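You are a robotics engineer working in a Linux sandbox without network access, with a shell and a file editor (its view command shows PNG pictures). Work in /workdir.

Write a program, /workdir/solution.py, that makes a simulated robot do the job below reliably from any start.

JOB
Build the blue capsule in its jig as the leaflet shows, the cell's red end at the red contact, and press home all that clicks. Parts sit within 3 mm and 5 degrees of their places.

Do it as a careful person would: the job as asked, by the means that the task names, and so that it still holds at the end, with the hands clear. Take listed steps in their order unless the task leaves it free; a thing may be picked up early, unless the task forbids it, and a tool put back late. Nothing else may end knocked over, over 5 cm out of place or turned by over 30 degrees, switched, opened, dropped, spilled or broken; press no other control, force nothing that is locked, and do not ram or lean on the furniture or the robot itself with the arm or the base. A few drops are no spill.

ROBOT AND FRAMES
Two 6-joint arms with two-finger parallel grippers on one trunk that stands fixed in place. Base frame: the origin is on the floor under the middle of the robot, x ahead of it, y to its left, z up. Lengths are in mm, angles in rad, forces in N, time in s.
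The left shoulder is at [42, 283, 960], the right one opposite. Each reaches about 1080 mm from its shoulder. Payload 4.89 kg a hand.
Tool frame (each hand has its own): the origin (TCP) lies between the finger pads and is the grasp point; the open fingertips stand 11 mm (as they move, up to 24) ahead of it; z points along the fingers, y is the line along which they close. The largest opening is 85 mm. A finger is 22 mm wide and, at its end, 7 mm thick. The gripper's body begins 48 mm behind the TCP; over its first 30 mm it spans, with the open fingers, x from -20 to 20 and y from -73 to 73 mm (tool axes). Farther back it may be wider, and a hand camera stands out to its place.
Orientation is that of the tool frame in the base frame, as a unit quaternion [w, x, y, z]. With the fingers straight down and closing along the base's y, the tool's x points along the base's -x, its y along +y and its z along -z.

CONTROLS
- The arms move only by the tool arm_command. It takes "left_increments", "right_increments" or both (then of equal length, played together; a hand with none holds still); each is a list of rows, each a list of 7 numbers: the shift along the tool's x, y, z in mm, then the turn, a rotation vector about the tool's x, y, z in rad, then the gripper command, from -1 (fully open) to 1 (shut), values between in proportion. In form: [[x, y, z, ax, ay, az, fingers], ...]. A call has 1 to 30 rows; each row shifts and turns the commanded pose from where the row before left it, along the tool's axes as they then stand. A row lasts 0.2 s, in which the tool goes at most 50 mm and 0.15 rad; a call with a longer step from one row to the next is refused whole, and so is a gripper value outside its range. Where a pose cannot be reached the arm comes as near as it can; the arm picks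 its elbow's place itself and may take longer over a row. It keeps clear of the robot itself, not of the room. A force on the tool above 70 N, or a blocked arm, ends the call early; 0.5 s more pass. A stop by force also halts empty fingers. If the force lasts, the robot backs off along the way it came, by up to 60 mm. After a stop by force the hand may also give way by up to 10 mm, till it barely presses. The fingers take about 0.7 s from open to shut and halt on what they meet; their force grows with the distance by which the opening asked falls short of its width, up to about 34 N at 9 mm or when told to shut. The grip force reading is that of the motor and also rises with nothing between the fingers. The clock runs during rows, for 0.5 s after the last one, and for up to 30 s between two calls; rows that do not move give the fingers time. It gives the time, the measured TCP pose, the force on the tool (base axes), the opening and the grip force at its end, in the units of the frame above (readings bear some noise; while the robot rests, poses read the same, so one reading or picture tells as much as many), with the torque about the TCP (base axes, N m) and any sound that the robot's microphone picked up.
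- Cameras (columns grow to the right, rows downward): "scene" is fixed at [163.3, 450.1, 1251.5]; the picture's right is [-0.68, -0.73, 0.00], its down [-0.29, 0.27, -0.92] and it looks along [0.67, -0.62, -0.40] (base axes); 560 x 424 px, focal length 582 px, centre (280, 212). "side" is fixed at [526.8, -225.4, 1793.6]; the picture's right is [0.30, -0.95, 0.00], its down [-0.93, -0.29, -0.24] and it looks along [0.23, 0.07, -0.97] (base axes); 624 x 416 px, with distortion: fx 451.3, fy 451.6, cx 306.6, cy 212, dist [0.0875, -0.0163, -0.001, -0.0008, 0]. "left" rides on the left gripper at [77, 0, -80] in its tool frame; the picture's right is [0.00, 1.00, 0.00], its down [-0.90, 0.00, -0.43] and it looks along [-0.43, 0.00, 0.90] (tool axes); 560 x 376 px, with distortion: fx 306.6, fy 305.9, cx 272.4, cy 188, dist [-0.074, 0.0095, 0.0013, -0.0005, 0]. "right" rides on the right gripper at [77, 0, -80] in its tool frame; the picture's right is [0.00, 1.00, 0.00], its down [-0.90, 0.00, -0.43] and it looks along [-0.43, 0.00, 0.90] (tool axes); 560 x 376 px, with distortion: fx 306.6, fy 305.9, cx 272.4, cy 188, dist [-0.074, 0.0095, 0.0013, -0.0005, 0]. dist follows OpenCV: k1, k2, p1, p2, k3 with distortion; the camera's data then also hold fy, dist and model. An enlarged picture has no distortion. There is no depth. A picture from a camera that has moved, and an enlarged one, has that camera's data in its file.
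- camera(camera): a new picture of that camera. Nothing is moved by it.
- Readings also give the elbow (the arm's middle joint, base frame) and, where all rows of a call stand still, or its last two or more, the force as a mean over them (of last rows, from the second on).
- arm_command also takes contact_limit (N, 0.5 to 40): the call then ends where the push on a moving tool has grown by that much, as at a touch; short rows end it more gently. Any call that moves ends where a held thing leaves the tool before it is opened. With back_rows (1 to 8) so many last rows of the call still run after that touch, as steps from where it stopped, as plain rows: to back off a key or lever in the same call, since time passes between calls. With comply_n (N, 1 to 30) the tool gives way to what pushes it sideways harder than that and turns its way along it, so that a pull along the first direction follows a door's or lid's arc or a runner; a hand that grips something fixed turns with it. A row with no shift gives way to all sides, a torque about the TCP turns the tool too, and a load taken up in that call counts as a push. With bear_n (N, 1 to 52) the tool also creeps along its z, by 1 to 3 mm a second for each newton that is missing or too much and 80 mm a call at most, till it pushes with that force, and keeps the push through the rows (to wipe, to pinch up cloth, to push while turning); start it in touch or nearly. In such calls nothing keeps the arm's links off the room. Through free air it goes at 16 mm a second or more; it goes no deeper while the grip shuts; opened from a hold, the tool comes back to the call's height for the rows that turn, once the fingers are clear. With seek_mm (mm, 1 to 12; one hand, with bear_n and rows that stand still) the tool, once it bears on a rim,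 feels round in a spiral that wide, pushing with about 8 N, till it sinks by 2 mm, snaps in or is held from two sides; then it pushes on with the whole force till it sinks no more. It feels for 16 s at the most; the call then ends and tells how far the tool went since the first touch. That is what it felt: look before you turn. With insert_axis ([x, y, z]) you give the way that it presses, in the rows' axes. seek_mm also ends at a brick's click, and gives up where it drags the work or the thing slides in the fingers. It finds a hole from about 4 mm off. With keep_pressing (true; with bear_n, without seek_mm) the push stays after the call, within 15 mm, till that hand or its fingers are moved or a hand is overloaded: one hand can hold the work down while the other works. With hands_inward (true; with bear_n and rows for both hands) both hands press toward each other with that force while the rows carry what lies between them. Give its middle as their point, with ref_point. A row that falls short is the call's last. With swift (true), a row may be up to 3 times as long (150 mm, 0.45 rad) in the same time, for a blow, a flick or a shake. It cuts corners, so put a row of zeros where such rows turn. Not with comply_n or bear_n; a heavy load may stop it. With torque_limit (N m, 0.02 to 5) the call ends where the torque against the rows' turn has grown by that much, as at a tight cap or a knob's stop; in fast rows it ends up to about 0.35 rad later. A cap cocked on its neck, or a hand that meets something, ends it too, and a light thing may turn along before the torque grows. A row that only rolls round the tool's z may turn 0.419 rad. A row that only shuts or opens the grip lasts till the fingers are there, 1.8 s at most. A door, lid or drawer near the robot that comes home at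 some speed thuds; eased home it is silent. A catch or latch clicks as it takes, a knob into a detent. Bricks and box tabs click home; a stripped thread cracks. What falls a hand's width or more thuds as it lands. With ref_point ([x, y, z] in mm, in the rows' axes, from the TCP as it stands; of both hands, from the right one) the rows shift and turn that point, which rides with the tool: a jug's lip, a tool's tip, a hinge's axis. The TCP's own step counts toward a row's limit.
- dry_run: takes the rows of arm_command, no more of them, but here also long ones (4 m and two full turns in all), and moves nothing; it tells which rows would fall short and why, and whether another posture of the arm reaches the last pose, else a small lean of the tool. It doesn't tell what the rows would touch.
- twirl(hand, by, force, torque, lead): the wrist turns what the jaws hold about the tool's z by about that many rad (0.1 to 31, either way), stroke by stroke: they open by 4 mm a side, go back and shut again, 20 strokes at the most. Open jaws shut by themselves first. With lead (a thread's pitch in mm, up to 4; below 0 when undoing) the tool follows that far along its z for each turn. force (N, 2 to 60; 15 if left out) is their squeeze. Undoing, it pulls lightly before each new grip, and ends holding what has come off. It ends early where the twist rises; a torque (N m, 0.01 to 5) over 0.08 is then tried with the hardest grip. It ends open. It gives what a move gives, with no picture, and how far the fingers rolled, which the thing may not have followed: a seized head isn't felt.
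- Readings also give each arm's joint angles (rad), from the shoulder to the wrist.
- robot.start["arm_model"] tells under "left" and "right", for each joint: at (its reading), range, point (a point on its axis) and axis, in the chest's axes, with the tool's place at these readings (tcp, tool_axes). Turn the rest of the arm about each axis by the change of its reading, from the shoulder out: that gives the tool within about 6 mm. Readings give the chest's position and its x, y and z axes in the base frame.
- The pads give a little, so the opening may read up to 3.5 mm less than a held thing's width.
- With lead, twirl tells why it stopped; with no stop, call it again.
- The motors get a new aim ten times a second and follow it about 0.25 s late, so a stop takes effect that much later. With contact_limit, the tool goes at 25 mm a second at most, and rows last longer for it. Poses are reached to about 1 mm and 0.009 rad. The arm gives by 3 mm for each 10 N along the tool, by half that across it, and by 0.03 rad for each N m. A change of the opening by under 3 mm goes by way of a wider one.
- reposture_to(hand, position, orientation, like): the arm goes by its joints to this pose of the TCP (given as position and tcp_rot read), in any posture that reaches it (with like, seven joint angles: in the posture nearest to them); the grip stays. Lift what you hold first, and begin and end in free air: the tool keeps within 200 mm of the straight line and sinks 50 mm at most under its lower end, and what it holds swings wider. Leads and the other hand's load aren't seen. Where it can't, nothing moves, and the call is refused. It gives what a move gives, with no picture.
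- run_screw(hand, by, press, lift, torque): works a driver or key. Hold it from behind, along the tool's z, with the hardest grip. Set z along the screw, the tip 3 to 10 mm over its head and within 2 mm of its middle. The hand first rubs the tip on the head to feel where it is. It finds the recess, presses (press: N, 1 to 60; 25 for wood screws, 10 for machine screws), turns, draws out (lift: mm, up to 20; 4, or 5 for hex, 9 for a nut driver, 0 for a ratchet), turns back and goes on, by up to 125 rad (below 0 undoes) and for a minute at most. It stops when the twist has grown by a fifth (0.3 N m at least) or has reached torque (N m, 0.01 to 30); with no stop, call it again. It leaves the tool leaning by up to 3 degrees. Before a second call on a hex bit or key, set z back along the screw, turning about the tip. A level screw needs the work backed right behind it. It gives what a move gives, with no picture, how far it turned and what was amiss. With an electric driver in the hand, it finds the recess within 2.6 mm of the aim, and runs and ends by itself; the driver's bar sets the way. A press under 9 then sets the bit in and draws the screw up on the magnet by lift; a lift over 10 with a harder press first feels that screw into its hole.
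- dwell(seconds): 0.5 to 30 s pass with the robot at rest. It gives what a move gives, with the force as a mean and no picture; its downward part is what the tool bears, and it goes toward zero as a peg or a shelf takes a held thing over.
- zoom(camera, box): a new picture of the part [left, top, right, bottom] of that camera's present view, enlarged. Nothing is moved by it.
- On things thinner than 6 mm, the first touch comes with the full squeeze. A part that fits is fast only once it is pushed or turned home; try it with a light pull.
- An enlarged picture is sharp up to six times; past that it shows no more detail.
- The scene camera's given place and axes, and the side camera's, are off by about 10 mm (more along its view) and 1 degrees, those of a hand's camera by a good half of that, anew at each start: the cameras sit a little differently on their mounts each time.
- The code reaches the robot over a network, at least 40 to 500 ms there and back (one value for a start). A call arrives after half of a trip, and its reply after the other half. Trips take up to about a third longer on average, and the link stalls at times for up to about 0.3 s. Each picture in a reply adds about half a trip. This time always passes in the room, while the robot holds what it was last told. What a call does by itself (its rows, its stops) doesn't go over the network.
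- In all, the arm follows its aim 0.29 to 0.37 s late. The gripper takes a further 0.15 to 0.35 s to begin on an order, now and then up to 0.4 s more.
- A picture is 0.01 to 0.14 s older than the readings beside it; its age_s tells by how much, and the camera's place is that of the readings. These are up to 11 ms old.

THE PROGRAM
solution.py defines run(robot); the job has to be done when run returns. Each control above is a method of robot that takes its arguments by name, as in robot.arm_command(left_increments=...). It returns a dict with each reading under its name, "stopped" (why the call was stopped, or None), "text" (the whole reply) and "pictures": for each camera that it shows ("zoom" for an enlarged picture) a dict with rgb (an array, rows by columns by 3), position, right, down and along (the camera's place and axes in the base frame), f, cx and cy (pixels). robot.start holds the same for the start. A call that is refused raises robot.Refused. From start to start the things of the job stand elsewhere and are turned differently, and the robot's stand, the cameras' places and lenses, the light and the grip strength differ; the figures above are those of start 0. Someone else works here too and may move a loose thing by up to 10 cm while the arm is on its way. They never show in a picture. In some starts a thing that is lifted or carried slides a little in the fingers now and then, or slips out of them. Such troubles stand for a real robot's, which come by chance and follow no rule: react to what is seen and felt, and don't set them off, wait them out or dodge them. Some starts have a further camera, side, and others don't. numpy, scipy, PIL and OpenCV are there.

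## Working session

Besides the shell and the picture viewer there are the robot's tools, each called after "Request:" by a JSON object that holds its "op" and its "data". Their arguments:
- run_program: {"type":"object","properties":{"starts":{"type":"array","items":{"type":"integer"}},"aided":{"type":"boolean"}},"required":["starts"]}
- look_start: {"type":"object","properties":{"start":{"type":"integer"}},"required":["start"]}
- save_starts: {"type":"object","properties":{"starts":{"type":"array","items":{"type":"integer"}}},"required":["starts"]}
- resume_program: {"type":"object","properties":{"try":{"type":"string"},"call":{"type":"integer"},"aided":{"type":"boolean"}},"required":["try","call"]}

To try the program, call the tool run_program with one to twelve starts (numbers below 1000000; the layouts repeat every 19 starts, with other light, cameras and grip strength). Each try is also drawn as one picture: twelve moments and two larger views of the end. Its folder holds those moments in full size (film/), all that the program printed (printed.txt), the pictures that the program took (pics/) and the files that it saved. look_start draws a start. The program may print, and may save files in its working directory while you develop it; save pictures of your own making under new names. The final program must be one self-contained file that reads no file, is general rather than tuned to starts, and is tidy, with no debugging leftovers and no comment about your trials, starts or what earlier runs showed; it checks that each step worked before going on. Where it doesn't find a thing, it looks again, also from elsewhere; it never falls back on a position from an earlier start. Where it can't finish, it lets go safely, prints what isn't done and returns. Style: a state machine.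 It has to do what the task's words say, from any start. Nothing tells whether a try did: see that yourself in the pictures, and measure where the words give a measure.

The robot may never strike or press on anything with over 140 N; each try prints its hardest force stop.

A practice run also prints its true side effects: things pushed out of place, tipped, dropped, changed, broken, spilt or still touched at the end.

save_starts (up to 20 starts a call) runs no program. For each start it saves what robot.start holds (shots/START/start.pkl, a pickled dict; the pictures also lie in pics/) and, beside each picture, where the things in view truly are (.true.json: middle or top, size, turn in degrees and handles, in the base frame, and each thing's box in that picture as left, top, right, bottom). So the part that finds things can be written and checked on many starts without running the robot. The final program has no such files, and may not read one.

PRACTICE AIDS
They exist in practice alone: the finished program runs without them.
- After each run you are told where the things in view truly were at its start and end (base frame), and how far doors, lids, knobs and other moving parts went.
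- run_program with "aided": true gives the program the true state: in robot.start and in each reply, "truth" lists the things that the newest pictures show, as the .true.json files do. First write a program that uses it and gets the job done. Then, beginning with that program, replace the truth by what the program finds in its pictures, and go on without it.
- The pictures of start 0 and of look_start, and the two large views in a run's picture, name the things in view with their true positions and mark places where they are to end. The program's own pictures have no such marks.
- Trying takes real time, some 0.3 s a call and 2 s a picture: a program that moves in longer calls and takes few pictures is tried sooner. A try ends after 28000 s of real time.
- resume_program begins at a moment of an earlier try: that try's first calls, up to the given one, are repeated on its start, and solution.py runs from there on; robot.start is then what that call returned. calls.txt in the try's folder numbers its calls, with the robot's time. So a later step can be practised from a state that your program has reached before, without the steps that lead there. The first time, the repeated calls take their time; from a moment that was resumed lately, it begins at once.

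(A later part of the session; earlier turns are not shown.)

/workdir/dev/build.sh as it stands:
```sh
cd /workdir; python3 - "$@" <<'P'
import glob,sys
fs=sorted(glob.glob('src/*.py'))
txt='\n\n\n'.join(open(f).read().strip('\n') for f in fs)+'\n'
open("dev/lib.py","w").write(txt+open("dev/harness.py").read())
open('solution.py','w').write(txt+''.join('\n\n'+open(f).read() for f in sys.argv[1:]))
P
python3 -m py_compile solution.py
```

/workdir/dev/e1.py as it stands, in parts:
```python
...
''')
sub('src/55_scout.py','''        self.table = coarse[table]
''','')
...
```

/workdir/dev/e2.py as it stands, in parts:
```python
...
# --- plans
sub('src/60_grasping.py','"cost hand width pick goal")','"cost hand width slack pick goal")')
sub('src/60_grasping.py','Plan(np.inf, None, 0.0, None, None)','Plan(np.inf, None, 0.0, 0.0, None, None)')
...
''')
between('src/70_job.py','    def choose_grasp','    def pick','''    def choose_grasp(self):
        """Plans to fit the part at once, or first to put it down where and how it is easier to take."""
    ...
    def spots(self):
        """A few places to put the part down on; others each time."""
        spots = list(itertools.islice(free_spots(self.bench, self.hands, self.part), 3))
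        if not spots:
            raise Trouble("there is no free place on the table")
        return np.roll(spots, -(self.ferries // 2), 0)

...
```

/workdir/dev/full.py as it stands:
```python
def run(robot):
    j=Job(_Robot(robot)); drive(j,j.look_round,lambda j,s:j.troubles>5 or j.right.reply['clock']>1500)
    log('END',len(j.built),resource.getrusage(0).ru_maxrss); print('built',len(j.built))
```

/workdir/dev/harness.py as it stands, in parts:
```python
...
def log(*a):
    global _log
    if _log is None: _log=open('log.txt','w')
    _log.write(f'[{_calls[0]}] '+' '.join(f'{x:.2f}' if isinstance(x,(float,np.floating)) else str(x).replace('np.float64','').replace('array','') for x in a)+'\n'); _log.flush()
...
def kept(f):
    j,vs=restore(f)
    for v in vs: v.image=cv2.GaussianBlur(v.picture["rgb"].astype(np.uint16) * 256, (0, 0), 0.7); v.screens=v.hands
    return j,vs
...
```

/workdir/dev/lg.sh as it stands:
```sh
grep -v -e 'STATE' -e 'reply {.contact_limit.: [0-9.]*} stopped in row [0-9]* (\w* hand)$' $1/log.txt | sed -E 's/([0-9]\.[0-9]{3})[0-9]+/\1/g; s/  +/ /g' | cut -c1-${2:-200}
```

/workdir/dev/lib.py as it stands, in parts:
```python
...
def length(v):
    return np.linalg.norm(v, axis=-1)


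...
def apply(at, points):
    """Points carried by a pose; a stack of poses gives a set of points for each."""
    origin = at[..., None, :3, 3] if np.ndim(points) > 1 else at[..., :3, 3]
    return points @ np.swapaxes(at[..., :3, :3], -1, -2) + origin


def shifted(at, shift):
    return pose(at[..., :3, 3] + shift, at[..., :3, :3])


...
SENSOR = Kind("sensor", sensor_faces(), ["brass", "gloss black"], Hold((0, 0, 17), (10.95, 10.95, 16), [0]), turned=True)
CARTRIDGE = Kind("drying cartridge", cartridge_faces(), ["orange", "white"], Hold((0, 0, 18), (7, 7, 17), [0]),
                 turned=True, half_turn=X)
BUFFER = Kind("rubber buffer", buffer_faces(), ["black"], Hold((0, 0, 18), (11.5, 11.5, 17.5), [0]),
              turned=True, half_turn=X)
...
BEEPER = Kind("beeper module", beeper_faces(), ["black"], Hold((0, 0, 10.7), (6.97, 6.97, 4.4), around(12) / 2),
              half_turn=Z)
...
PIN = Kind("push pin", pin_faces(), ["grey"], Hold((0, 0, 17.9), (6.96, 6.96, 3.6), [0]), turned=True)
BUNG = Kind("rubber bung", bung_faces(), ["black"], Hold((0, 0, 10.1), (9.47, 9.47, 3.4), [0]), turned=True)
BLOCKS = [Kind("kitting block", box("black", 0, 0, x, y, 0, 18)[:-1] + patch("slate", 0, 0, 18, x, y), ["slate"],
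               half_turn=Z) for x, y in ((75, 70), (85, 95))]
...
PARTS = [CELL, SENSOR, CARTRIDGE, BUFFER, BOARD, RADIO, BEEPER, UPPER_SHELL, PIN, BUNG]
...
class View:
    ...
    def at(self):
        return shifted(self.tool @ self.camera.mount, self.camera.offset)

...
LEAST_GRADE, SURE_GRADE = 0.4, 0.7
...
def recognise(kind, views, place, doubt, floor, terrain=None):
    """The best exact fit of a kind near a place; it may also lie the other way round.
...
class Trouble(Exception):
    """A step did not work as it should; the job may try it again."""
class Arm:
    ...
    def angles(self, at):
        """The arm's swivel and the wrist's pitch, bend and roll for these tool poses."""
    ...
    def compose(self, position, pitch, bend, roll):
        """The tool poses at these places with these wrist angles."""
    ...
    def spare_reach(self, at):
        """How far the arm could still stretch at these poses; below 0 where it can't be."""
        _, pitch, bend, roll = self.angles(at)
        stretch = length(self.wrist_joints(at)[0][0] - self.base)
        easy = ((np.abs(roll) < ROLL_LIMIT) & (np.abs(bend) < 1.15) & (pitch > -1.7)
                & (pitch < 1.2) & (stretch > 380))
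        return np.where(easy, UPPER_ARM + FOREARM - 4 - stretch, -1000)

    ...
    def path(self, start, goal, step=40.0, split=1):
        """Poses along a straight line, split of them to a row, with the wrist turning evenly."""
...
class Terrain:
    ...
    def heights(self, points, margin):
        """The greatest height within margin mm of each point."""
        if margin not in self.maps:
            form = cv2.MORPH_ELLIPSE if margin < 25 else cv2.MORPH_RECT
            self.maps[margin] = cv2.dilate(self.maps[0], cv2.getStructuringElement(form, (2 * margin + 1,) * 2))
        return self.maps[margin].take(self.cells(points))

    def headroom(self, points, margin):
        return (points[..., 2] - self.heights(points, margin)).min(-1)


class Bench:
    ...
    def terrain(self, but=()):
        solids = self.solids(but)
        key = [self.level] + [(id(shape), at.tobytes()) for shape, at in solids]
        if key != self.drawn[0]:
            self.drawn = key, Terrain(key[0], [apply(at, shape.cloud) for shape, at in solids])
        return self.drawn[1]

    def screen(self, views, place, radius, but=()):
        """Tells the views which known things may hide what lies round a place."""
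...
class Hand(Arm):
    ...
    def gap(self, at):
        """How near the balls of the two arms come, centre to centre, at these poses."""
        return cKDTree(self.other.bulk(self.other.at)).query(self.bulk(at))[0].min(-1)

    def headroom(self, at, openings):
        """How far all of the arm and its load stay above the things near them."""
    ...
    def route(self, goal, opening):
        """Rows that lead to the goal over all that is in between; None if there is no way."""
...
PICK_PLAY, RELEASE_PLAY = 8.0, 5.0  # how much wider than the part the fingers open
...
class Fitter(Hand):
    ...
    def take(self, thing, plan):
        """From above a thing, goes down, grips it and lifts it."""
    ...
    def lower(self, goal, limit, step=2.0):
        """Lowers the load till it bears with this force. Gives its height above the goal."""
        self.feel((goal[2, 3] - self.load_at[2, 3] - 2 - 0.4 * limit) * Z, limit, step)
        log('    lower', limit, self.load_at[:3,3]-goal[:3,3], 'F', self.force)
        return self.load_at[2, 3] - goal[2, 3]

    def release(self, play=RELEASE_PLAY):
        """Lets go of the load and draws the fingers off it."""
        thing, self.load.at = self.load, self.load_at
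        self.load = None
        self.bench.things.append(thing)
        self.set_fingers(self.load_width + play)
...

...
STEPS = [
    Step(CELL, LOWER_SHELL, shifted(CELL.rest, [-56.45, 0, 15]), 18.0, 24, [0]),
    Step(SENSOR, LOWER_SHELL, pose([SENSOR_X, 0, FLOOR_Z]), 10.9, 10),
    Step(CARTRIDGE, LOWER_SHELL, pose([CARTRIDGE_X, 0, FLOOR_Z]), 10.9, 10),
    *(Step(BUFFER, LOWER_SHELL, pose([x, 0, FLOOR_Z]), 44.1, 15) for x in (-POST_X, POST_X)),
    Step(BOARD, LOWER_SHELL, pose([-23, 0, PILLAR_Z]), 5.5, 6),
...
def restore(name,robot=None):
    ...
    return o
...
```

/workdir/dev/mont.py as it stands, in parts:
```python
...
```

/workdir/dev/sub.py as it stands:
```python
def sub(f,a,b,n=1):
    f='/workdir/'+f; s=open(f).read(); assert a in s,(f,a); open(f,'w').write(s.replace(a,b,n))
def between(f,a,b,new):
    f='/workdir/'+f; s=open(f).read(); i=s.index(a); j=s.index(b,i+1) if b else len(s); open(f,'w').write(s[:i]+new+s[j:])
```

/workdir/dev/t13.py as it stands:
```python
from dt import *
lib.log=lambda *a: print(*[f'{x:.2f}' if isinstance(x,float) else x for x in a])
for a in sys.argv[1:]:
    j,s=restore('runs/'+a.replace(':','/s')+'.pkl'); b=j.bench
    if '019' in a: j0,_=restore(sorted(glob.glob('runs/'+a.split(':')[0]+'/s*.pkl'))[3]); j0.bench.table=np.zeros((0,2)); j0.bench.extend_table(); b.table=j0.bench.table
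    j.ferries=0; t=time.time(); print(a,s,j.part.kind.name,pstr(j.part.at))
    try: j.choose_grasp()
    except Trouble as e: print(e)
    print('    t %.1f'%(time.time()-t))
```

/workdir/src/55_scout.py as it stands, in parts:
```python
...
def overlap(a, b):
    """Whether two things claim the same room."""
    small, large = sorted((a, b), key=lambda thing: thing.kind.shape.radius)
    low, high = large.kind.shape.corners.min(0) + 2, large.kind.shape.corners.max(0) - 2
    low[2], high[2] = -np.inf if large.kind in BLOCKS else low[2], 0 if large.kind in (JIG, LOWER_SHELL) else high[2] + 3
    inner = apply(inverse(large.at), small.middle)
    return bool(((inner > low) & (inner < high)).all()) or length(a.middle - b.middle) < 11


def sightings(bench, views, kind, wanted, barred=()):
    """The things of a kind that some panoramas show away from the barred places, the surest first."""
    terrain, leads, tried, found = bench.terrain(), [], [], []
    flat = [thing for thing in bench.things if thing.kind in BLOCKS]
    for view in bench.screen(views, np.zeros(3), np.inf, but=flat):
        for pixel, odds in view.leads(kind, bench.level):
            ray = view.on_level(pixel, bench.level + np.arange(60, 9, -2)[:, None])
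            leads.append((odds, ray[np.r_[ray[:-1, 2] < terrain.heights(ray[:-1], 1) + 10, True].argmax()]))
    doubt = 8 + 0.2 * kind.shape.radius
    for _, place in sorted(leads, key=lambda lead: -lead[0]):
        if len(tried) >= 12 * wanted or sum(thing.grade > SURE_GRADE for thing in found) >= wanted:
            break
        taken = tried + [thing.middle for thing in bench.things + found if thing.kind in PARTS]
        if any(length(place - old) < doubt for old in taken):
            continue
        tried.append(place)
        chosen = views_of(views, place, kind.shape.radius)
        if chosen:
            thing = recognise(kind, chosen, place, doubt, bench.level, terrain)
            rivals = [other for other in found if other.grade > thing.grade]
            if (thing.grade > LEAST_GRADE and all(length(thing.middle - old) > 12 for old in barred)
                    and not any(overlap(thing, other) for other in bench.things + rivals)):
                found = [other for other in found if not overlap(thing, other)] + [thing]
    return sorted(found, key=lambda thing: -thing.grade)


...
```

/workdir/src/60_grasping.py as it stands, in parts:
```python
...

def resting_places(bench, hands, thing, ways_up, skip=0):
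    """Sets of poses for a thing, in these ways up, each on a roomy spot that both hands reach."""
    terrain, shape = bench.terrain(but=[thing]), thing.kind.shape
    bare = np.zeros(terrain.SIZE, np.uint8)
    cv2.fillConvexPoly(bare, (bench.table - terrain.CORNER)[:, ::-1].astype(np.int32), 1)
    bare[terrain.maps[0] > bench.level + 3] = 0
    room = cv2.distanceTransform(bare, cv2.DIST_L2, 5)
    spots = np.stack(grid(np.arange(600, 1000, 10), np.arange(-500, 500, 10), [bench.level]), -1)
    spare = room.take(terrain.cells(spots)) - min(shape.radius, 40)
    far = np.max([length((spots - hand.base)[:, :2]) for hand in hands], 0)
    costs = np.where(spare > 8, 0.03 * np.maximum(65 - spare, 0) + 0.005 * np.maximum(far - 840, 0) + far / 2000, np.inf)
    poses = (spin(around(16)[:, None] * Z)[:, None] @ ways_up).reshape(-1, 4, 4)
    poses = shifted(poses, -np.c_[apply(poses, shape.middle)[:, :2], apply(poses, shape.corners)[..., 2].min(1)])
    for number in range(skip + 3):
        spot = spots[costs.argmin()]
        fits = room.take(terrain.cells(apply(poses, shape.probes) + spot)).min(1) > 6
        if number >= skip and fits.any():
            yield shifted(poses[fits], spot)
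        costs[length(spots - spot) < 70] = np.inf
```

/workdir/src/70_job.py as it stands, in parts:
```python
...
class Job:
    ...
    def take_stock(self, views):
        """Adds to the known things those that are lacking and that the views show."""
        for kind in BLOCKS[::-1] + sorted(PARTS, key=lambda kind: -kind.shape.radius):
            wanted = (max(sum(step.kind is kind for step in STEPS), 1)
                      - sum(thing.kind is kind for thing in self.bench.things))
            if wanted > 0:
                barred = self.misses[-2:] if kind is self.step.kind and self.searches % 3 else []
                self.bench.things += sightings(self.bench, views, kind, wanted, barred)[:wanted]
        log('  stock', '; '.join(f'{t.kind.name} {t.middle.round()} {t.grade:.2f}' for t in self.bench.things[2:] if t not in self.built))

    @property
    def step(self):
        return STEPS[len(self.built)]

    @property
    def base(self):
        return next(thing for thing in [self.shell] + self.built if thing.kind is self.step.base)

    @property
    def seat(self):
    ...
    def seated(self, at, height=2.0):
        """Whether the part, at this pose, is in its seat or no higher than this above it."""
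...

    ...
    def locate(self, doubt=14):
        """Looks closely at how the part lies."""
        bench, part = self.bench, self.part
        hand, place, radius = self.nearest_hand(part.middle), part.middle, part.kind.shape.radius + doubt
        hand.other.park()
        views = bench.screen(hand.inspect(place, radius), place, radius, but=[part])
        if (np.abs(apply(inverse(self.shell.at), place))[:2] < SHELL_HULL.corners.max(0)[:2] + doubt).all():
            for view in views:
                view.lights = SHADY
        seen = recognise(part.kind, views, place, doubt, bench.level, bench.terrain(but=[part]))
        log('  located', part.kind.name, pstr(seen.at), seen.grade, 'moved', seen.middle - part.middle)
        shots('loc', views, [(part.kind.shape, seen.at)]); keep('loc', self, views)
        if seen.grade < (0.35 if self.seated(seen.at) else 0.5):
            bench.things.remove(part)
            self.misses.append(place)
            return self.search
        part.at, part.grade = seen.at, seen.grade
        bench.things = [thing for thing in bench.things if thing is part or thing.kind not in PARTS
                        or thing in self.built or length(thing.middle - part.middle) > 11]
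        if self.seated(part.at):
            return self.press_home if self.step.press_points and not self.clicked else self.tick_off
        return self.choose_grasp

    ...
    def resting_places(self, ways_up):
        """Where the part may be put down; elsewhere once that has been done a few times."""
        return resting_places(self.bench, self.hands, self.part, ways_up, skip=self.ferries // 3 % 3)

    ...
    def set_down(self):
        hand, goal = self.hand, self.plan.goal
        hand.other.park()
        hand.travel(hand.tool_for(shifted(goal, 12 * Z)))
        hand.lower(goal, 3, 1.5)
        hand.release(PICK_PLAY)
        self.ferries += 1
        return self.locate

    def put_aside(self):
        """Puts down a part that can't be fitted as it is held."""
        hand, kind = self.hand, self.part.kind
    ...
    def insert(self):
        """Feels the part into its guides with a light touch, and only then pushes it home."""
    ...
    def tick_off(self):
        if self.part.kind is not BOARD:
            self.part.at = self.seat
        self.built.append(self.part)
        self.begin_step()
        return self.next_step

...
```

View /workdir/dev/m.png

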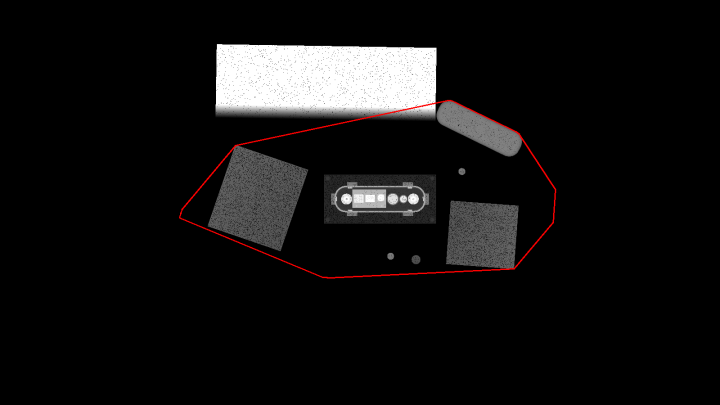

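```bash
cd /workdir && export OMP_NUM_THREADS=1; python3 - <<'E'
import sys; sys.path.insert(0,'dev')
from sub import *
sub('src/60_grasping.py','def resting_places(bench, hands, thing, ways_up, skip=0):','def resting_places(bench, hands, thing, ways_up):')
sub('src/60_grasping.py','''each on a roomy spot that both hands reach."""''','''each on a roomy spot that the hands reach; the best first."""''')
sub('src/60_grasping.py','''    room = cv2.distanceTransform(bare, cv2.DIST_L2, 5)
''','')
sub('src/60_grasping.py','spare = room.take(','spare = cv2.distanceTransform(bare, cv2.DIST_L2, 5).take(')
between('src/60_grasping.py','    for number in range(skip',None,'''    while np.isfinite(costs.min()):
        spot = spots[costs.argmin()]
        fits = terrain.heights(apply(poses, shape.probes) + spot, 8).max(1) < bench.level + 3
        if fits.any():
            yield shifted(poses[fits], spot)
        costs[length(spots - spot) < (70 if fits.any() else 15)] = np.inf
''')
sub('src/70_job.py','''        return resting_places(self.bench, self.hands, self.part, ways_up, skip=self.ferries // 3 % 3)''','''        first = self.ferries // 3 % 3
        return itertools.islice(resting_places(self.bench, self.hands, self.part, ways_up), first, first + 3)''')
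# stock: a surer sighting displaces a less sure one
sub('src/55_scout.py','or length(a.middle - b.middle) < 11','or length((a.middle - b.middle) * [1, 1, 0.6]) < 11')
sub('src/55_scout.py','''for thing in bench.things + found if thing.kind in PARTS]''','''for thing in bench.things + found
                         if thing.kind is kind or thing.kind in PARTS and thing.grade > 0.85]''')
between('src/55_scout.py','''            rivals = [other''','''                found = [other''','''            rivals = [other for other in bench.things + found if other.grade > thing.grade
                      or other.kind.shape.radius > 1.5 * kind.shape.radius]
            if (thing.grade > LEAST_GRADE and all(length(thing.middle - old) > 12 for old in barred)
                    and not any(overlap(thing, other) for other in rivals)):
''')
between('src/70_job.py','''        for kind in BLOCKS[::-1]''','''        log('  stock''','''        kinds = BLOCKS[::-1] + sorted(PARTS, key=lambda kind: -kind.shape.radius)
        while kinds:
            kind = kinds.pop(0)
            wanted = (max(sum(step.kind is kind for step in STEPS), 1)
                      - sum(thing.kind is kind for thing in self.bench.things))
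            if wanted > 0:
                barred = self.misses[-2:] if kind is self.step.kind and self.searches % 3 else []
                for thing in sightings(self.bench, views, kind, wanted, barred)[:wanted]:
                    self.bench.things.append(thing)
                    kinds += self.forget_mistaken(thing)
''')
sub('src/70_job.py','''    @property
    def step(self):''','''    def forget_mistaken(self, thing):
        """Forgets the loose parts that were thought to lie where this thing is. Gives their kinds."""
        mistaken = [other for other in self.bench.things if other is not thing and other.kind in PARTS
                    and other not in self.built and thing.kind in PARTS and overlap(thing, other)]
        self.bench.things = [other for other in self.bench.things if other not in mistaken]
        return [other.kind for other in mistaken]

    @property
    def step(self):''')
between('src/70_job.py','''        bench.things = [thing for thing in bench.things if thing is part''','''        if self.seated(part.at):''','''        self.forget_mistaken(part)
''')
sub('src/70_job.py','''        self.built.append(self.part)
''','''        self.part.grade = 1.0
        self.built.append(self.part)
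''')
E
bash dev/build.sh dev/harness.py dev/full.py; python3 dev/t13.py 019_start5:0376; cat dev/t6.py
cat > dev/t15.py <<'E'
from dt import *
import collections
R=collections.defaultdict(list)
for f in sorted(glob.glob('runs/019_start*/k*_loc.pkl')):
    j,V=kept(f); p=j.part
    if p.kind not in (PIN,BEEPER,BUNG,BUFFER,SENSOR): continue
    if len(R[p.kind.name,p.kind.name])>=5: continue
    V=j.bench.screen(V,p.middle,40,but=[p])
    for k in (PIN,BEEPER,BUNG,BUFFER,SENSOR,CARTRIDGE):
        R[p.kind.name,k.name].append(round(float(recognise(k,V,p.middle,14,j.bench.level,j.bench.terrain(but=[p])).grade),2))
for k,v in R.items(): print(k,v)
E
python3 dev/t15.py
```

```text
019_start5:0376 recover upper shell [1063.88 -415.45  739.36] yaw -116.06 tilt 0.36
  plan 4.92 best 2.01 right w 75.00 tilt 40.11 tip [1.383 2.04  8.778] FERRY [789.9 -90.  739.8] yaw -116.1 tilt 0.4
    t 1.1
from dt import *
from truth import truth
N={'rubber buffer':BUFFER,'brass sensor':SENSOR,'drying cartridge':CARTRIDGE,'green cell':CELL,'beeper module':BEEPER,'push pin':PIN,'rubber bung':BUNG,'radio module':RADIO,'logger board':BOARD,'upper shell':UPPER_SHELL}
for d in sys.argv[1:]:
    j,V=restore(d+'/survey.pkl'); b=j.bench; b.unseen=0; b.things=b.things[:2]; t=time.time()
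    b.table=np.zeros((0,2))
    for v in V: b.extend_table(v.table)
    for k in BLOCKS[::-1]+[UPPER_SHELL,BOARD,CELL,SENSOR,BUFFER,CARTRIDGE,RADIO,BUNG,BEEPER,PIN]:
        n=1+(k in (PIN,BUFFER)); f=sightings(b,V,k,n); b.things+=f[:n]
    print(d,'t %.1f'%(time.time()-t),pstr(j.shell.at))
    T=[t for t in truth(int(d.split('start')[1])%19) if t['name']!='lower shell']; out=[]
    for th in b.things[2:]:
        m=[t for t in T if (N.get(t['name']) is th.kind or t['name']==th.kind.name) and length(th.middle-t['centre'])<6]
        if m: T.remove(m[0]); dt=np.degrees(angle_between(th.at[:3,2],Z))-m[0]['tilt']; out.append(f"{th.kind.name.split()[-1 if 'module' not in th.kind.name else 0]} {th.grade:.2f}/{length(th.middle-m[0]['centre']):.1f}"+(f' TILT{dt:.0f}' if abs(dt)>8 and th.kind is not CELL and not(th.kind in(BUFFER,CARTRIDGE) and abs(dt)>172) else ''))
        else: out.append(f'FALSE {th.kind.name} {th.grade:.2f} {th.middle.round()}')
    print('; '.join(out)); 
    if T: print('   MISSED',[(t['name'],t['centre']) for t in T])
b.screen(V,np.zeros(3),np.inf,but=b.things)
mont([draw(v,[(t.kind.shape,t.at) for t in b.things]) for v in V],3,scale=.35); print(b.table.min(0),b.table.max(0))
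('sensor', 'sensor') [0.83, 0.83, 0.84, 0.83, 0.84]
('sensor', 'push pin') [0.23, 0.09, 0.21, 0.2, 0.24]
('sensor', 'beeper module') [0.04, 0.01, 0.03, 0.12, 0.03]
('sensor', 'rubber bung') [0.27, 0.29, -0.17, 0.08, 0.28]
('sensor', 'rubber buffer') [0.12, 0.12, 0.13, 0.08, 0.14]
('sensor', 'drying cartridge') [0.2, 0.21, 0.21, 0.2, 0.21]
('rubber buffer', 'rubber buffer') [0.9, 0.92, 0.9, 0.92, 0.9]
('rubber buffer', 'push pin') [0.15, 0.19, 0.14, 0.17, 0.26]
('rubber buffer', 'beeper module') [-0.04, 0.08, 0.1, 0.16, 0.05]
('rubber buffer', 'rubber bung') [0.07, 0.13, 0.07, 0.13, 0.48]
('rubber buffer', 'sensor') [0.14, 0.14, 0.15, 0.13, 0.15]
('rubber buffer', 'drying cartridge') [0.23, 0.22, 0.21, 0.21, 0.25]
('beeper module', 'beeper module') [0.92, 0.91, 0.3, 0.9, 0.91]
('beeper module', 'push pin') [0.28, 0.26, 0.18, 0.29, 0.19]
('beeper module', 'rubber bung') [0.24, 0.18, 0.21, 0.13, 0.2]
('beeper module', 'rubber buffer') [0.13, 0.13, 0.14, 0.09, 0.09]
('beeper module', 'sensor') [0.16, 0.16, 0.19, 0.12, 0.11]
('beeper module', 'drying cartridge') [0.26, 0.24, 0.17, 0.29, 0.23]
('push pin', 'push pin') [0.81, 0.88]
('push pin', 'beeper module') [0.17, 0.14]
('push pin', 'rubber bung') [0.09, 0.05]
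('push pin', 'rubber buffer') [0.03, 0.06]
('push pin', 'sensor') [0.08, 0.08]
('push pin', 'drying cartridge') [0.2, 0.23]
('rubber bung', 'rubber bung') [0.93]
('rubber bung', 'push pin') [0.16]
('rubber bung', 'beeper module') [0.52]
('rubber bung', 'rubber buffer') [0.16]
('rubber bung', 'sensor') [0.13]
('rubber bung', 'drying cartridge') [0.21]
```

```bash
cd /workdir && export OMP_NUM_THREADS=1; python3 - <<'E'
import sys; sys.path.insert(0,'dev')
from sub import *
sub('src/70_job.py','if self.seated(seen.at) else 0.5)','if self.seated(seen.at) else 0.58 - 0.025 * self.searches)')
sub('src/70_job.py','''        hand.lower(goal, 3, 1.5)
        hand.release(PICK_PLAY)
        self.ferries += 1
''','''        self.ferries += 1
        if hand.lower(goal, 3, 1.5) > 6:
            raise Trouble(f"something is in the way under the {self.part.kind.name}")
        hand.release(PICK_PLAY)
''')
sub('dev/full.py','1500','2500')
E
bash dev/build.sh dev/harness.py dev/full.py
```

```text
(no output)
```

Request:
{"op": "run_program", "data": {"starts": [95,98,99,100,103,106,108,110,111,112,113]}}

```text
start 95: the program ran to its end; ended at 1131 s after 484 calls; force stops 0; side effects: none; picture: runs/020_start95/film.png
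truly, at the start (base frame, mm): rubber buffer middle [615.0, -27.0, 758.0], turned 18.0 degrees; rubber buffer middle [715.0, 38.0, 751.0], turned -3.0 degrees; brass sensor middle [852.0, 198.0, 775.0], turned 17.0 degrees; drying cartridge middle [649.0, 29.0, 758.0], turned 145.0 degrees; logger board middle [913.0, -192.0, 747.0], turned -29.0 degrees; green cell middle [799.0, 17.0, 749.0], turned -173.0 degrees; radio module middle [713.0, -78.0, 748.0], turned -85.0 degrees; beeper module middle [645.0, -265.0, 748.0], turned 18.0 degrees; upper shell middle [969.0, -460.0, 753.0], turned -49.0 degrees; push pin middle [922.0, -129.0, 751.0], turned 17.0 degrees; push pin middle [629.0, -323.0, 751.0], turned 170.0 degrees; rubber bung middle [823.0, -457.0, 747.0], turned -17.0 degrees; kitting block middle [738.0, -390.0, 749.0], turned -90.0 degrees; kitting block middle [784.0, 145.0, 749.0], turned -93.0 degrees; lower shell middle [808.0, -145.0, 771.0], turned -90.0 degrees
truly, at the end (base frame, mm): rubber buffer middle [807.0, -219.0, 769.0], turned 84.0 degrees; rubber buffer middle [808.0, -71.0, 769.0], turned -121.0 degrees; brass sensor middle [808.0, -174.0, 768.0], turned -31.0 degrees; drying cartridge middle [808.0, -197.0, 769.0], turned 32.0 degrees; logger board middle [808.0, -122.0, 782.0], turned -90.0 degrees; green cell middle [808.0, -121.0, 763.0], turned -90.0 degrees; radio module middle [808.0, -124.0, 786.0], turned -90.0 degrees; beeper module middle [810.0, -148.0, 785.0], turned -90.0 degrees; upper shell middle [808.0, -145.0, 787.0], turned -90.0 degrees; push pin middle [808.0, -71.0, 798.0], turned 17.0 degrees; push pin middle [808.0, -219.0, 798.0], turned -179.0 degrees; rubber bung middle [808.0, -145.0, 802.0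], turned 4.0 degrees; kitting block middle [738.0, -390.0, 749.0], turned -90.0 degrees
pick: the cell is no longer where it was
carry: the left arm fell short of its goal
carry: the left arm fell short of its goal
carry: the left arm fell short of its goal
set_down: the left arm fell short of its goal
built 12

start 98: the program ran to its end; ended at 1232 s after 731 calls; force stops 0; side effects: none; picture: runs/020_start98/film.png
truly, at the start (base frame, mm): rubber buffer middle [935.0, -116.0, 758.0], turned -113.0 degrees; rubber buffer middle [916.0, 205.0, 751.0], turned 80.0 degrees; brass sensor middle [824.0, 9.0, 757.0], turned 143.0 degrees; drying cartridge middle [681.0, 28.0, 758.0], turned -21.0 degrees; logger board middle [763.0, -202.0, 747.0], turned -2.0 degrees; green cell middle [798.0, 270.0, 749.0], turned -48.0 degrees; radio module middle [780.0, -50.0, 748.0], turned -41.0 degrees; beeper module middle [703.0, -246.0, 748.0], turned -117.0 degrees; upper shell middle [970.0, -384.0, 753.0], turned -92.0 degrees; push pin middle [775.0, -131.0, 751.0], turned 107.0 degrees; push pin middle [1000.0, -210.0, 751.0], turned 24.0 degrees; rubber bung middle [661.0, -364.0, 747.0], turned 119.0 degrees; kitting block middle [781.0, 161.0, 749.0], turned -102.0 degrees; kitting block middle [788.0, -390.0, 749.0], turned -90.0 degrees; lower shell middle [858.0, -145.0, 771.0], turned -90.0 degrees
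truly, at the end (base frame, mm): rubber buffer middle [858.0, -219.0, 769.0], turned -40.0 degrees; rubber buffer middle [858.0, -71.0, 769.0], turned -61.0 degrees; brass sensor middle [858.0, -174.0, 768.0], turned 93.0 degrees; drying cartridge middle [858.0, -198.0, 769.0], turned 76.0 degrees; logger board middle [868.0, -125.0, 782.0], turned -86.0 degrees; green cell middle [858.0, -122.0, 763.0], turned -90.0 degrees; radio module middle [780.0, -50.0, 748.0], turned -41.0 degrees; beeper module middle [852.0, -150.0, 781.0], turned -84.0 degrees; upper shell middle [970.0, -384.0, 753.0], turned -92.0 degrees; push pin middle [775.0, -131.0, 751.0], turned 107.0 degrees; push pin middle [1000.0, -210.0, 751.0], turned 24.0 degrees; rubber bung middle [661.0, -364.0, 747.0], turned 119.0 degrees; kitting block middle [788.0, -390.0, 749.0], turned -90.0 degrees
carry: the right arm was stopped: stopped in row 14 (right hand): the held thing left the tool; the commanded pose is now the measured one
insert: the beeper module does not enter its guides
check: the beeper module is not seen in its seat
choose_grasp: there is no way to take the beeper module
choose_grasp: there is no way to take the beeper module
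Not done: beeper module, radio module, upper shell, push pin, push pin, rubber bung
built 6

start 99: the program ran to its end; ended at 60 s after 29 calls; force stops 0; side effects: none; picture: runs/020_start99/film.png
truly, at the start (base frame, mm): rubber buffer middle [915.0, -7.0, 758.0], turned -173.0 degrees; rubber buffer middle [915.0, -53.0, 758.0], turned 140.0 degrees; brass sensor middle [794.0, -6.0, 757.0], turned -57.0 degrees; drying cartridge middle [677.0, 122.0, 758.0], turned 174.0 degrees; logger board middle [627.0, -341.0, 747.0], turned 68.0 degrees; green cell middle [633.0, 6.0, 749.0], turned 49.0 degrees; radio module middle [883.0, -138.0, 748.0], turned -17.0 degrees; beeper module middle [819.0, -523.0, 748.0], turned -38.0 degrees; upper shell middle [881.0, -387.0, 753.0], turned -103.0 degrees; push pin middle [877.0, 203.0, 756.0], turned 164.0 degrees; push pin middle [714.0, -485.0, 751.0], turned 160.0 degrees; rubber bung middle [621.0, -436.0, 747.0], turned -150.0 degrees; kitting block middle [738.0, -390.0, 749.0], turned -90.0 degrees; lower shell middle [808.0, -145.0, 771.0], turned -90.0 degrees; kitting block middle [838.0, 113.0, 749.0], turned -88.0 degrees
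truly, at the end (base frame, mm): rubber buffer middle [915.0, -7.0, 758.0], turned -173.0 degrees; rubber buffer middle [915.0, -53.0, 758.0], turned 140.0 degrees; brass sensor middle [794.0, -6.0, 757.0], turned -57.0 degrees; drying cartridge middle [677.0, 122.0, 758.0], turned 174.0 degrees; logger board middle [627.0, -341.0, 747.0], turned 68.0 degrees; green cell middle [633.0, 6.0, 749.0], turned 49.0 degrees; radio module middle [883.0, -138.0, 748.0], turned -17.0 degrees; beeper module middle [819.0, -523.0, 748.0], turned -38.0 degrees; upper shell middle [881.0, -387.0, 753.0], turned -103.0 degrees; push pin middle [877.0, 203.0, 756.0], turned 164.0 degrees; push pin middle [714.0, -485.0, 751.0], turned 160.0 degrees; rubber bung middle [621.0, -436.0, 747.0], turned -150.0 degrees; kitting block middle [738.0, -390.0, 749.0], turned -90.0 degrees; lower shell middle [808.0, -145.0, 771.0], turned -90.0 degrees
calibrate: the right arm finds no clear way
look_round: the right arm finds no clear way
look_round: the right arm finds no clear way
look_round: the right arm finds no clear way
look_round: the right arm finds no clear way
look_round: the right arm finds no clear way
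built 0

start 100: the program ran to its end; ended at 1085 s after 569 calls; force stops 0; side effects: none; picture: runs/020_start100/film.png
truly, at the start (base frame, mm): rubber buffer middle [833.0, 73.0, 776.0], turned 146.0 degrees; rubber buffer middle [838.0, -77.0, 758.0], turned 59.0 degrees; brass sensor middle [872.0, 232.0, 751.0], turned -18.0 degrees; drying cartridge middle [866.0, 36.0, 776.0], turned -115.0 degrees; logger board middle [894.0, -562.0, 747.0], turned 175.0 degrees; green cell middle [766.0, -79.0, 749.0], turned 175.0 degrees; radio module middle [754.0, -135.0, 748.0], turned 77.0 degrees; beeper module middle [793.0, -498.0, 760.0], turned -22.0 degrees; upper shell middle [1065.0, -416.0, 753.0], turned -116.0 degrees; push pin middle [781.0, -219.0, 751.0], turned -99.0 degrees; push pin middle [969.0, -377.0, 751.0], turned -19.0 degrees; rubber bung middle [773.0, -275.0, 747.0], turned 111.0 degrees; kitting block middle [910.0, 76.0, 749.0], turned -109.0 degrees
truly, at the end (base frame, mm): rubber buffer middle [908.0, -121.0, 769.0], turned -157.0 degrees; rubber buffer middle [908.0, -270.0, 769.0], turned 128.0 degrees; brass sensor middle [908.0, -224.0, 768.0], turned -152.0 degrees; drying cartridge middle [908.0, -247.0, 769.0], turned 125.0 degrees; logger board middle [908.0, -172.0, 782.0], turned -90.0 degrees; green cell middle [908.0, -171.0, 763.0], turned -90.0 degrees; radio module middle [908.0, -174.0, 786.0], turned -89.0 degrees; beeper module middle [910.0, -198.0, 785.0], turned 90.0 degrees; upper shell middle [908.0, -195.0, 787.0], turned -90.0 degrees; push pin middle [908.0, -121.0, 798.0], turned -94.0 degrees; push pin middle [908.0, -269.0, 798.0], turned -16.0 degrees; rubber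 bung middle [908.0, -195.0, 802.0], turned 118.0 degrees
carry: the right arm was stopped: stopped in row 20 (right hand): the held thing left the tool; the commanded pose is now the measured one
pick: the radio module is no longer where it was
pick: the grip on the upper shell failed
built 12

start 103: the program ran to its end; ended at 986 s after 480 calls; force stops 0; side effects: none; picture: runs/020_start103/film.png
truly, at the start (base frame, mm): rubber buffer middle [720.0, 165.0, 758.0], turned -119.0 degrees; rubber buffer middle [748.0, 305.0, 758.0], turned -178.0 degrees; brass sensor middle [754.0, -57.0, 757.0], turned -3.0 degrees; drying cartridge middle [786.0, 280.0, 758.0], turned -28.0 degrees; logger board middle [713.0, -145.0, 747.0], turned 36.0 degrees; green cell middle [698.0, 16.0, 749.0], turned -60.0 degrees; radio module middle [921.0, 285.0, 748.0], turned -73.0 degrees; beeper module middle [745.0, -7.0, 748.0], turned -88.0 degrees; upper shell middle [954.0, -391.0, 753.0], turned 77.0 degrees; push pin middle [1059.0, 171.0, 751.0], turned 46.0 degrees; push pin middle [994.0, -236.0, 751.0], turned -137.0 degrees; rubber bung middle [711.0, -461.0, 747.0], turned 171.0 degrees; lower shell middle [858.0, -95.0, 771.0], turned -90.0 degrees; kitting block middle [788.0, -340.0, 749.0], turned -90.0 degrees; kitting block middle [871.0, 156.0, 749.0], turned -85.0 degrees
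truly, at the end (base frame, mm): rubber buffer middle [858.0, -170.0, 769.0], turned -68.0 degrees; rubber buffer middle [858.0, -21.0, 769.0], turned 95.0 degrees; brass sensor middle [858.0, -124.0, 768.0], turned 62.0 degrees; drying cartridge middle [859.0, -148.0, 769.0], turned -169.0 degrees; logger board middle [859.0, -72.0, 782.0], turned -90.0 degrees; green cell middle [859.0, -71.0, 763.0], turned -90.0 degrees; radio module middle [859.0, -74.0, 786.0], turned -90.0 degrees; beeper module middle [861.0, -98.0, 785.0], turned -90.0 degrees; upper shell middle [858.0, -95.0, 787.0], turned 90.0 degrees; push pin middle [858.0, -21.0, 798.0], turned 34.0 degrees; push pin middle [858.0, -169.0, 798.0], turned -137.0 degrees; rubber bung middle [858.0, -95.0, 802.0], turned -158.0 degrees; kitting block middle [788.0, -340.0, 749.0], turned -90.0 degrees
built 12

start 106: the program ran to its end; ended at 55 s after 29 calls; force stops 0; side effects: none; picture: runs/020_start106/film.png
truly, at the start (base frame, mm): rubber buffer middle [934.0, 252.0, 776.0], turned -102.0 degrees; rubber buffer middle [663.0, 332.0, 758.0], turned 77.0 degrees; brass sensor middle [876.0, 339.0, 757.0], turned 166.0 degrees; drying cartridge middle [714.0, 19.0, 747.0], turned 88.0 degrees; logger board middle [717.0, -148.0, 751.0], turned -52.0 degrees; green cell middle [687.0, 66.0, 749.0], turned 135.0 degrees; radio module middle [847.0, 101.0, 747.0], turned 144.0 degrees; beeper module middle [641.0, -253.0, 748.0], turned -19.0 degrees; upper shell middle [916.0, -310.0, 753.0], turned -115.0 degrees; push pin middle [904.0, 17.0, 751.0], turned -107.0 degrees; push pin middle [612.0, -3.0, 751.0], turned -143.0 degrees; rubber bung middle [941.0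, -150.0, 747.0], turned -103.0 degrees; kitting block middle [738.0, -290.0, 749.0], turned -90.0 degrees; lower shell middle [808.0, -45.0, 771.0], turned -90.0 degrees; kitting block middle [846.0, 203.0, 749.0], turned -86.0 degrees
truly, at the end (base frame, mm): rubber buffer middle [934.0, 252.0, 776.0], turned -102.0 degrees; rubber buffer middle [663.0, 332.0, 758.0], turned 77.0 degrees; brass sensor middle [876.0, 339.0, 757.0], turned 166.0 degrees; drying cartridge middle [714.0, 19.0, 747.0], turned 88.0 degrees; logger board middle [717.0, -148.0, 751.0], turned -52.0 degrees; green cell middle [687.0, 66.0, 749.0], turned 135.0 degrees; radio module middle [847.0, 101.0, 747.0], turned 144.0 degrees; beeper module middle [641.0, -253.0, 748.0], turned -19.0 degrees; upper shell middle [916.0, -310.0, 753.0], turned -115.0 degrees; push pin middle [904.0, 17.0, 751.0], turned -107.0 degrees; push pin middle [612.0, -3.0, 751.0], turned -143.0 degrees; rubber bung middle [941.0, -150.0, 747.0], turned -103.0 degrees; lower shell middle [808.0, -45.0, 771.0], turned -90.0 degrees; kitting block middle [738.0, -290.0, 749.0], turned -90.0 degrees; kitting block middle [846.0, 203.0, 749.0], turned -86.0 degrees
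calibrate: the right arm finds no clear way
look_round: the right arm finds no clear way
look_round: the right arm finds no clear way
look_round: the right arm finds no clear way
look_round: the right arm finds no clear way
look_round: the right arm finds no clear way
built 0

start 108: the program ran to its end; ended at 1183 s after 795 calls; force stops 0; side effects: none; picture: runs/020_start108/film.png
truly, at the start (base frame, mm): rubber buffer middle [802.0, 114.0, 776.0], turned 37.0 degrees; rubber buffer middle [853.0, 118.0, 776.0], turned 65.0 degrees; brass sensor middle [735.0, 58.0, 751.0], turned 115.0 degrees; drying cartridge middle [721.0, 165.0, 776.0], turned 144.0 degrees; logger board middle [752.0, -414.0, 765.0], turned -70.0 degrees; green cell middle [938.0, -88.0, 753.0], turned -21.0 degrees; radio module middle [984.0, -29.0, 748.0], turned 141.0 degrees; beeper module middle [793.0, -149.0, 748.0], turned -151.0 degrees; upper shell middle [920.0, -399.0, 753.0], turned 64.0 degrees; push pin middle [686.0, -213.0, 751.0], turned -140.0 degrees; push pin middle [800.0, -263.0, 750.0], turned 134.0 degrees; rubber bung middle [755.0, -492.0, 747.0], turned -162.0 degrees; kitting block middle [816.0, 160.0, 749.0], turned -65.0 degrees; kitting block middle [744.0, -387.0, 749.0], turned -89.0 degrees; lower shell middle [858.0, -145.0, 771.0], turned -90.0 degrees
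truly, at the end (base frame, mm): rubber buffer middle [857.0, -220.0, 769.0], turned 81.0 degrees; rubber buffer middle [857.0, -72.0, 769.0], turned -9.0 degrees; brass sensor middle [857.0, -174.0, 768.0], turned 104.0 degrees; drying cartridge middle [858.0, -198.0, 769.0], turned -161.0 degrees; logger board middle [857.0, -123.0, 782.0], turned -90.0 degrees; green cell middle [858.0, -122.0, 763.0], turned -90.0 degrees; radio module middle [857.0, -125.0, 786.0], turned -90.0 degrees; beeper module middle [859.0, -149.0, 785.0], turned 90.0 degrees; upper shell middle [858.0, -146.0, 787.0], turned 90.0 degrees; push pin middle [858.0, -72.0, 798.0], turned -131.0 degrees; push pin middle [858.0, -220.0, 798.0], turned 156.0 degrees; rubber bung middle [858.0, -146.0, 802.0], turned -130.0 degrees; kitting block middle [744.0, -387.0, 749.0], turned -89.0 degrees
pick: the fingers met something beside the rubber buffer
built 12

start 110: the program ran to its end; ended at 1080 s after 479 calls; force stops 0; side effects: none; picture: runs/020_start110/film.png
truly, at the start (base frame, mm): rubber buffer middle [626.0, -99.0, 758.0], turned 154.0 degrees; rubber buffer middle [852.0, 151.0, 758.0], turned 3.0 degrees; brass sensor middle [712.0, -274.0, 757.0], turned -164.0 degrees; drying cartridge middle [600.0, -179.0, 758.0], turned 114.0 degrees; logger board middle [790.0, -552.0, 757.0], turned 2.0 degrees; green cell middle [790.0, -94.0, 749.0], turned 143.0 degrees; radio module middle [652.0, 100.0, 748.0], turned 151.0 degrees; beeper module middle [726.0, -582.0, 748.0], turned 81.0 degrees; upper shell middle [920.0, -597.0, 753.0], turned 87.0 degrees; push pin middle [948.0, -202.0, 751.0], turned -138.0 degrees; push pin middle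 [660.0, -279.0, 751.0], turned -109.0 degrees; rubber bung middle [736.0, -214.0, 748.0], turned -56.0 degrees; kitting block middle [716.0, -466.0, 749.0], turned -88.0 degrees; lower shell middle [808.0, -245.0, 771.0], turned -90.0 degrees; kitting block middle [788.0, 20.0, 749.0], turned -90.0 degrees
truly, at the end (base frame, mm): rubber buffer middle [807.0, -319.0, 769.0], turned 53.0 degrees; rubber buffer middle [807.0, -171.0, 769.0], turned -126.0 degrees; brass sensor middle [807.0, -273.0, 768.0], turned 112.0 degrees; drying cartridge middle [808.0, -296.0, 769.0], turned -170.0 degrees; logger board middle [808.0, -222.0, 782.0], turned -90.0 degrees; green cell middle [808.0, -221.0, 763.0], turned -90.0 degrees; radio module middle [808.0, -224.0, 786.0], turned -90.0 degrees; beeper module middle [810.0, -247.0, 785.0], turned 90.0 degrees; upper shell middle [808.0, -245.0, 787.0], turned 90.0 degrees; push pin middle [808.0, -171.0, 798.0], turned -138.0 degrees; push pin middle [808.0, -319.0, 798.0], turned -110.0 degrees; rubber bung middle [808.0, -245.0, 802.0], turned -26.0 degrees; kitting block middle [716.0, -466.0, 749.0], turned -88.0 degrees
built 12

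start 111: the program ran to its end; ended at 923 s after 424 calls; force stops 0; side effects: none; picture: runs/020_start111/film.png
truly, at the start (base frame, mm): rubber buffer middle [735.0, -122.0, 758.0], turned -134.0 degrees; rubber buffer middle [1039.0, -260.0, 758.0], turned -10.0 degrees; brass sensor middle [875.0, 165.0, 757.0], turned -17.0 degrees; drying cartridge middle [819.0, 121.0, 758.0], turned 49.0 degrees; logger board middle [866.0, -434.0, 763.0], turned -178.0 degrees; green cell middle [794.0, -143.0, 749.0], turned 127.0 degrees; radio module middle [900.0, -92.0, 748.0], turned -69.0 degrees; beeper module middle [734.0, -579.0, 760.0], turned -20.0 degrees; upper shell middle [986.0, -635.0, 753.0], turned -142.0 degrees; push pin middle [764.0, -380.0, 751.0], turned -116.0 degrees; push pin middle [764.0, -244.0, 751.0], turned -155.0 degrees; rubber bung middle [937.0, -492.0, 747.0], turned 51.0 degrees; kitting block middle [792.0, -500.0, 749.0], turned -88.0 degrees; lower shell middle [908.0, -245.0, 771.0], turned -90.0 degrees
truly, at the end (base frame, mm): rubber buffer middle [909.0, -171.0, 769.0], turned -108.0 degrees; rubber buffer middle [908.0, -319.0, 769.0], turned 75.0 degrees; brass sensor middle [908.0, -273.0, 768.0], turned 40.0 degrees; drying cartridge middle [909.0, -297.0, 769.0], turned -80.0 degrees; logger board middle [908.0, -222.0, 782.0], turned -90.0 degrees; green cell middle [908.0, -221.0, 763.0], turned -90.0 degrees; radio module middle [908.0, -224.0, 786.0], turned -90.0 degrees; beeper module middle [910.0, -248.0, 785.0], turned -90.0 degrees; upper shell middle [908.0, -245.0, 787.0], turned -90.0 degrees; push pin middle [908.0, -319.0, 798.0], turned -101.0 degrees; push pin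 middle [908.0, -171.0, 798.0], turned -155.0 degrees; rubber bung middle [908.0, -245.0, 802.0], turned 68.0 degrees; kitting block middle [792.0, -499.0, 749.0], turned -88.0 degrees
built 12

start 112: the program ran to its end; ended at 1097 s after 667 calls; force stops 0; side effects: none; picture: runs/020_start112/film.png
truly, at the start (base frame, mm): rubber buffer middle [630.0, 45.0, 758.0], turned -170.0 degrees; rubber buffer middle [660.0, -27.0, 758.0], turned -97.0 degrees; brass sensor middle [721.0, -192.0, 751.0], turned 95.0 degrees; drying cartridge middle [688.0, 187.0, 758.0], turned 43.0 degrees; logger board middle [747.0, -377.0, 765.0], turned 166.0 degrees; green cell middle [700.0, -95.0, 749.0], turned 17.0 degrees; radio module middle [871.0, -49.0, 748.0], turned -77.0 degrees; beeper module middle [818.0, -549.0, 748.0], turned -14.0 degrees; upper shell middle [1042.0, -428.0, 753.0], turned 129.0 degrees; push pin middle [678.0, -207.0, 751.0], turned -20.0 degrees; push pin middle [894.0, -311.0, 751.0], turned -60.0 degrees; rubber bung middle [606.0, -477.0, 747.0], turned -122.0 degrees; kitting block middle [726.0, -433.0, 749.0], turned -73.0 degrees; lower shell middle [808.0, -195.0, 771.0], turned -90.0 degrees; kitting block middle [788.0, 70.0, 749.0], turned -90.0 degrees
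truly, at the end (base frame, mm): rubber buffer middle [808.0, -121.0, 769.0], turned -112.0 degrees; rubber buffer middle [808.0, -269.0, 769.0], turned 155.0 degrees; brass sensor middle [808.0, -224.0, 768.0], turned 171.0 degrees; drying cartridge middle [808.0, -247.0, 769.0], turned 92.0 degrees; green cell middle [808.0, -171.0, 763.0], turned -90.0 degrees; radio module middle [808.0, -174.0, 786.0], turned -91.0 degrees; beeper module middle [810.0, -199.0, 785.0], turned 90.0 degrees; upper shell middle [808.0, -195.0, 787.0], turned -90.0 degrees; push pin middle [679.0, -69.0, 751.0], turned 4.0 degrees; push pin middle [894.0, -311.0, 751.0], turned -60.0 degrees; rubber bung middle [606.0, -477.0, 747.0], turned -122.0 degrees; lower shell middle [808.0, -195.0, 771.0], turned -90.0 degrees; kitting block middle [788.0, 70.0, 749.0], turned -90.0 degrees; kitting block middle [726.0, -433.0, 749.0], turned -73.0 degrees; capsule leaflet middle [1035.0, -81.0, 873.0], turned -92.0 degrees
pick: the fingers met something beside the push pin
choose_grasp: there is no way to take the push pin
choose_grasp: there is no way to take the push pin
choose_grasp: there is no way to take the push pin
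choose_grasp: there is no way to take the push pin
choose_grasp: there is no way to take the push pin
built 9

start 113: the program ran to its end; ended at 637 s after 459 calls; force stops 0; side effects: none; picture: runs/020_start113/film.png
truly, at the start (base frame, mm): rubber buffer middle [632.0, 188.0, 758.0], turned 52.0 degrees; rubber buffer middle [828.0, 186.0, 769.0], turned 88.0 degrees; brass sensor middle [760.0, 48.0, 757.0], turned -146.0 degrees; drying cartridge middle [900.0, 112.0, 758.0], turned 110.0 degrees; logger board middle [699.0, -125.0, 747.0], turned 136.0 degrees; green cell middle [848.0, 63.0, 749.0], turned -161.0 degrees; radio module middle [704.0, -11.0, 748.0], turned -86.0 degrees; beeper module middle [925.0, -113.0, 748.0], turned -38.0 degrees; upper shell middle [799.0, -493.0, 753.0], turned -179.0 degrees; push pin middle [883.0, -56.0, 751.0], turned 128.0 degrees; push pin middle [621.0, -161.0, 751.0], turned -120.0 degrees; rubber bung middle [630.0, -7.0, 747.0], turned -73.0 degrees; kitting block middle [788.0, 170.0, 749.0], turned -90.0 degrees; kitting block middle [738.0, -340.0, 749.0], turned -90.0 degrees; lower shell middle [808.0, -95.0, 771.0], turned -90.0 degrees
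truly, at the end (base frame, mm): rubber buffer middle [808.0, -22.0, 769.0], turned 104.0 degrees; rubber buffer middle [819.0, 209.0, 769.0], turned 95.0 degrees; brass sensor middle [808.0, -124.0, 768.0], turned -78.0 degrees; drying cartridge middle [808.0, -148.0, 769.0], turned 36.0 degrees; logger board middle [699.0, -125.0, 747.0], turned 136.0 degrees; green cell middle [808.0, -72.0, 763.0], turned -90.0 degrees; radio module middle [704.0, -11.0, 748.0], turned -86.0 degrees; beeper module middle [925.0, -113.0, 748.0], turned -38.0 degrees; upper shell middle [799.0, -493.0, 753.0], turned -179.0 degrees; push pin middle [883.0, -56.0, 751.0], turned 128.0 degrees; push pin middle [621.0, -161.0, 751.0], turned -120.0 degrees; rubber bung middle [630.0, -7.0, 747.0], turned -73.0 degrees; kitting block middle [738.0, -340.0, 749.0], turned -90.0 degrees
Not done: rubber buffer, logger board, beeper module, radio module, upper shell, push pin, push pin, rubber bung
built 4
```

```bash
cd /workdir && export OMP_NUM_THREADS=1; bash dev/lg.sh runs/020_start95 330 | grep -v anchor | grep -B4 -A1 "fell short" | head -50; cat > dev/t12.py <<'E'
from dt import *
for d in ['runs/020_start99','runs/020_start106']:
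    f=sorted(glob.glob(d+'/s*.pkl'))[-1]
    j,s=restore(f); print(f,s)
    for h in j.hands:
        roll=np.clip(h.angles(h.aim)[3],-2,2); goal=h.compose(h.home[:3,3],*roll*Z); P=h.path(h.aim,goal)
        print(h.name,h.at[:3,3].round(),np.round(h.angles(h.at),2),h.gap(h.at).round(),h.gap(P).round(),h.spare_reach(P).round(),h.headroom(P,[85]).round(),h.route(goal,h.opening) is not None)
E
python3 dev/t12.py
```

```text
[291] plan 2.80 best 2.63 right w 17.40 tilt 0.02 tip [-20.06 0. 8.6 ] 
[293] hover support 0.85
[296] took 18.10 17.40
[298] reply {} left hand out of reach, approached as far as the arm can: row 15 (row 15: the arm would meet the other arm; short by 34.0 mm and 0.052 rad)
[298] TROUBLE the left arm fell short of its goal
[301] TROUBLE the left arm fell short of its goal
[305] reply {} left hand out of reach, approached as far as the arm can: row 15 (row 15: the arm would meet the other arm; short by 32.0 mm and 0.035 rad)
[305] TROUBLE the left arm fell short of its goal
[308] TROUBLE the left arm fell short of its goal
[312] lower 3 [-0.94 -0.11 -0.21] F [ 0.2 -0.5 0.4]
runs/020_start99/s0029.pkl look_round
right [ 680. -381.  891.] [-0.38 -0.46  0.58 -0.1 ] 831.0 [830. 831. 810. 793. 780. 770. 763.] [-1000. -1000.   427.   415.   400.   383.   365.] [ 75. 101. 127. 153. 180. 207. 234.] False
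left [ 480.  470. 1050.] [-0.44  0.    0.   -0.11] 831.0 [831.] [365.] [234.] True
runs/020_start106/s0029.pkl look_round
right [546. -30. 888.] [ 0.71 -0.84 -0.69  0.08] 467.0 [491. 515. 534. 552. 574. 599. 628. 662. 701. 735. 764. 769. 762.] [  422. -1000. -1000. -1000. -1000. -1000. -1000. -1000. -1000.   423.   405.   385.   365.] [ 63.  75.  88. 101. 115. 129. 143. 158. 173. 188. 203. 218. 234.] False
left [ 478.  472. 1048.] [-0.45 -0.    0.   -0.12] 467.0 [467.] [365.] [234.] True
```

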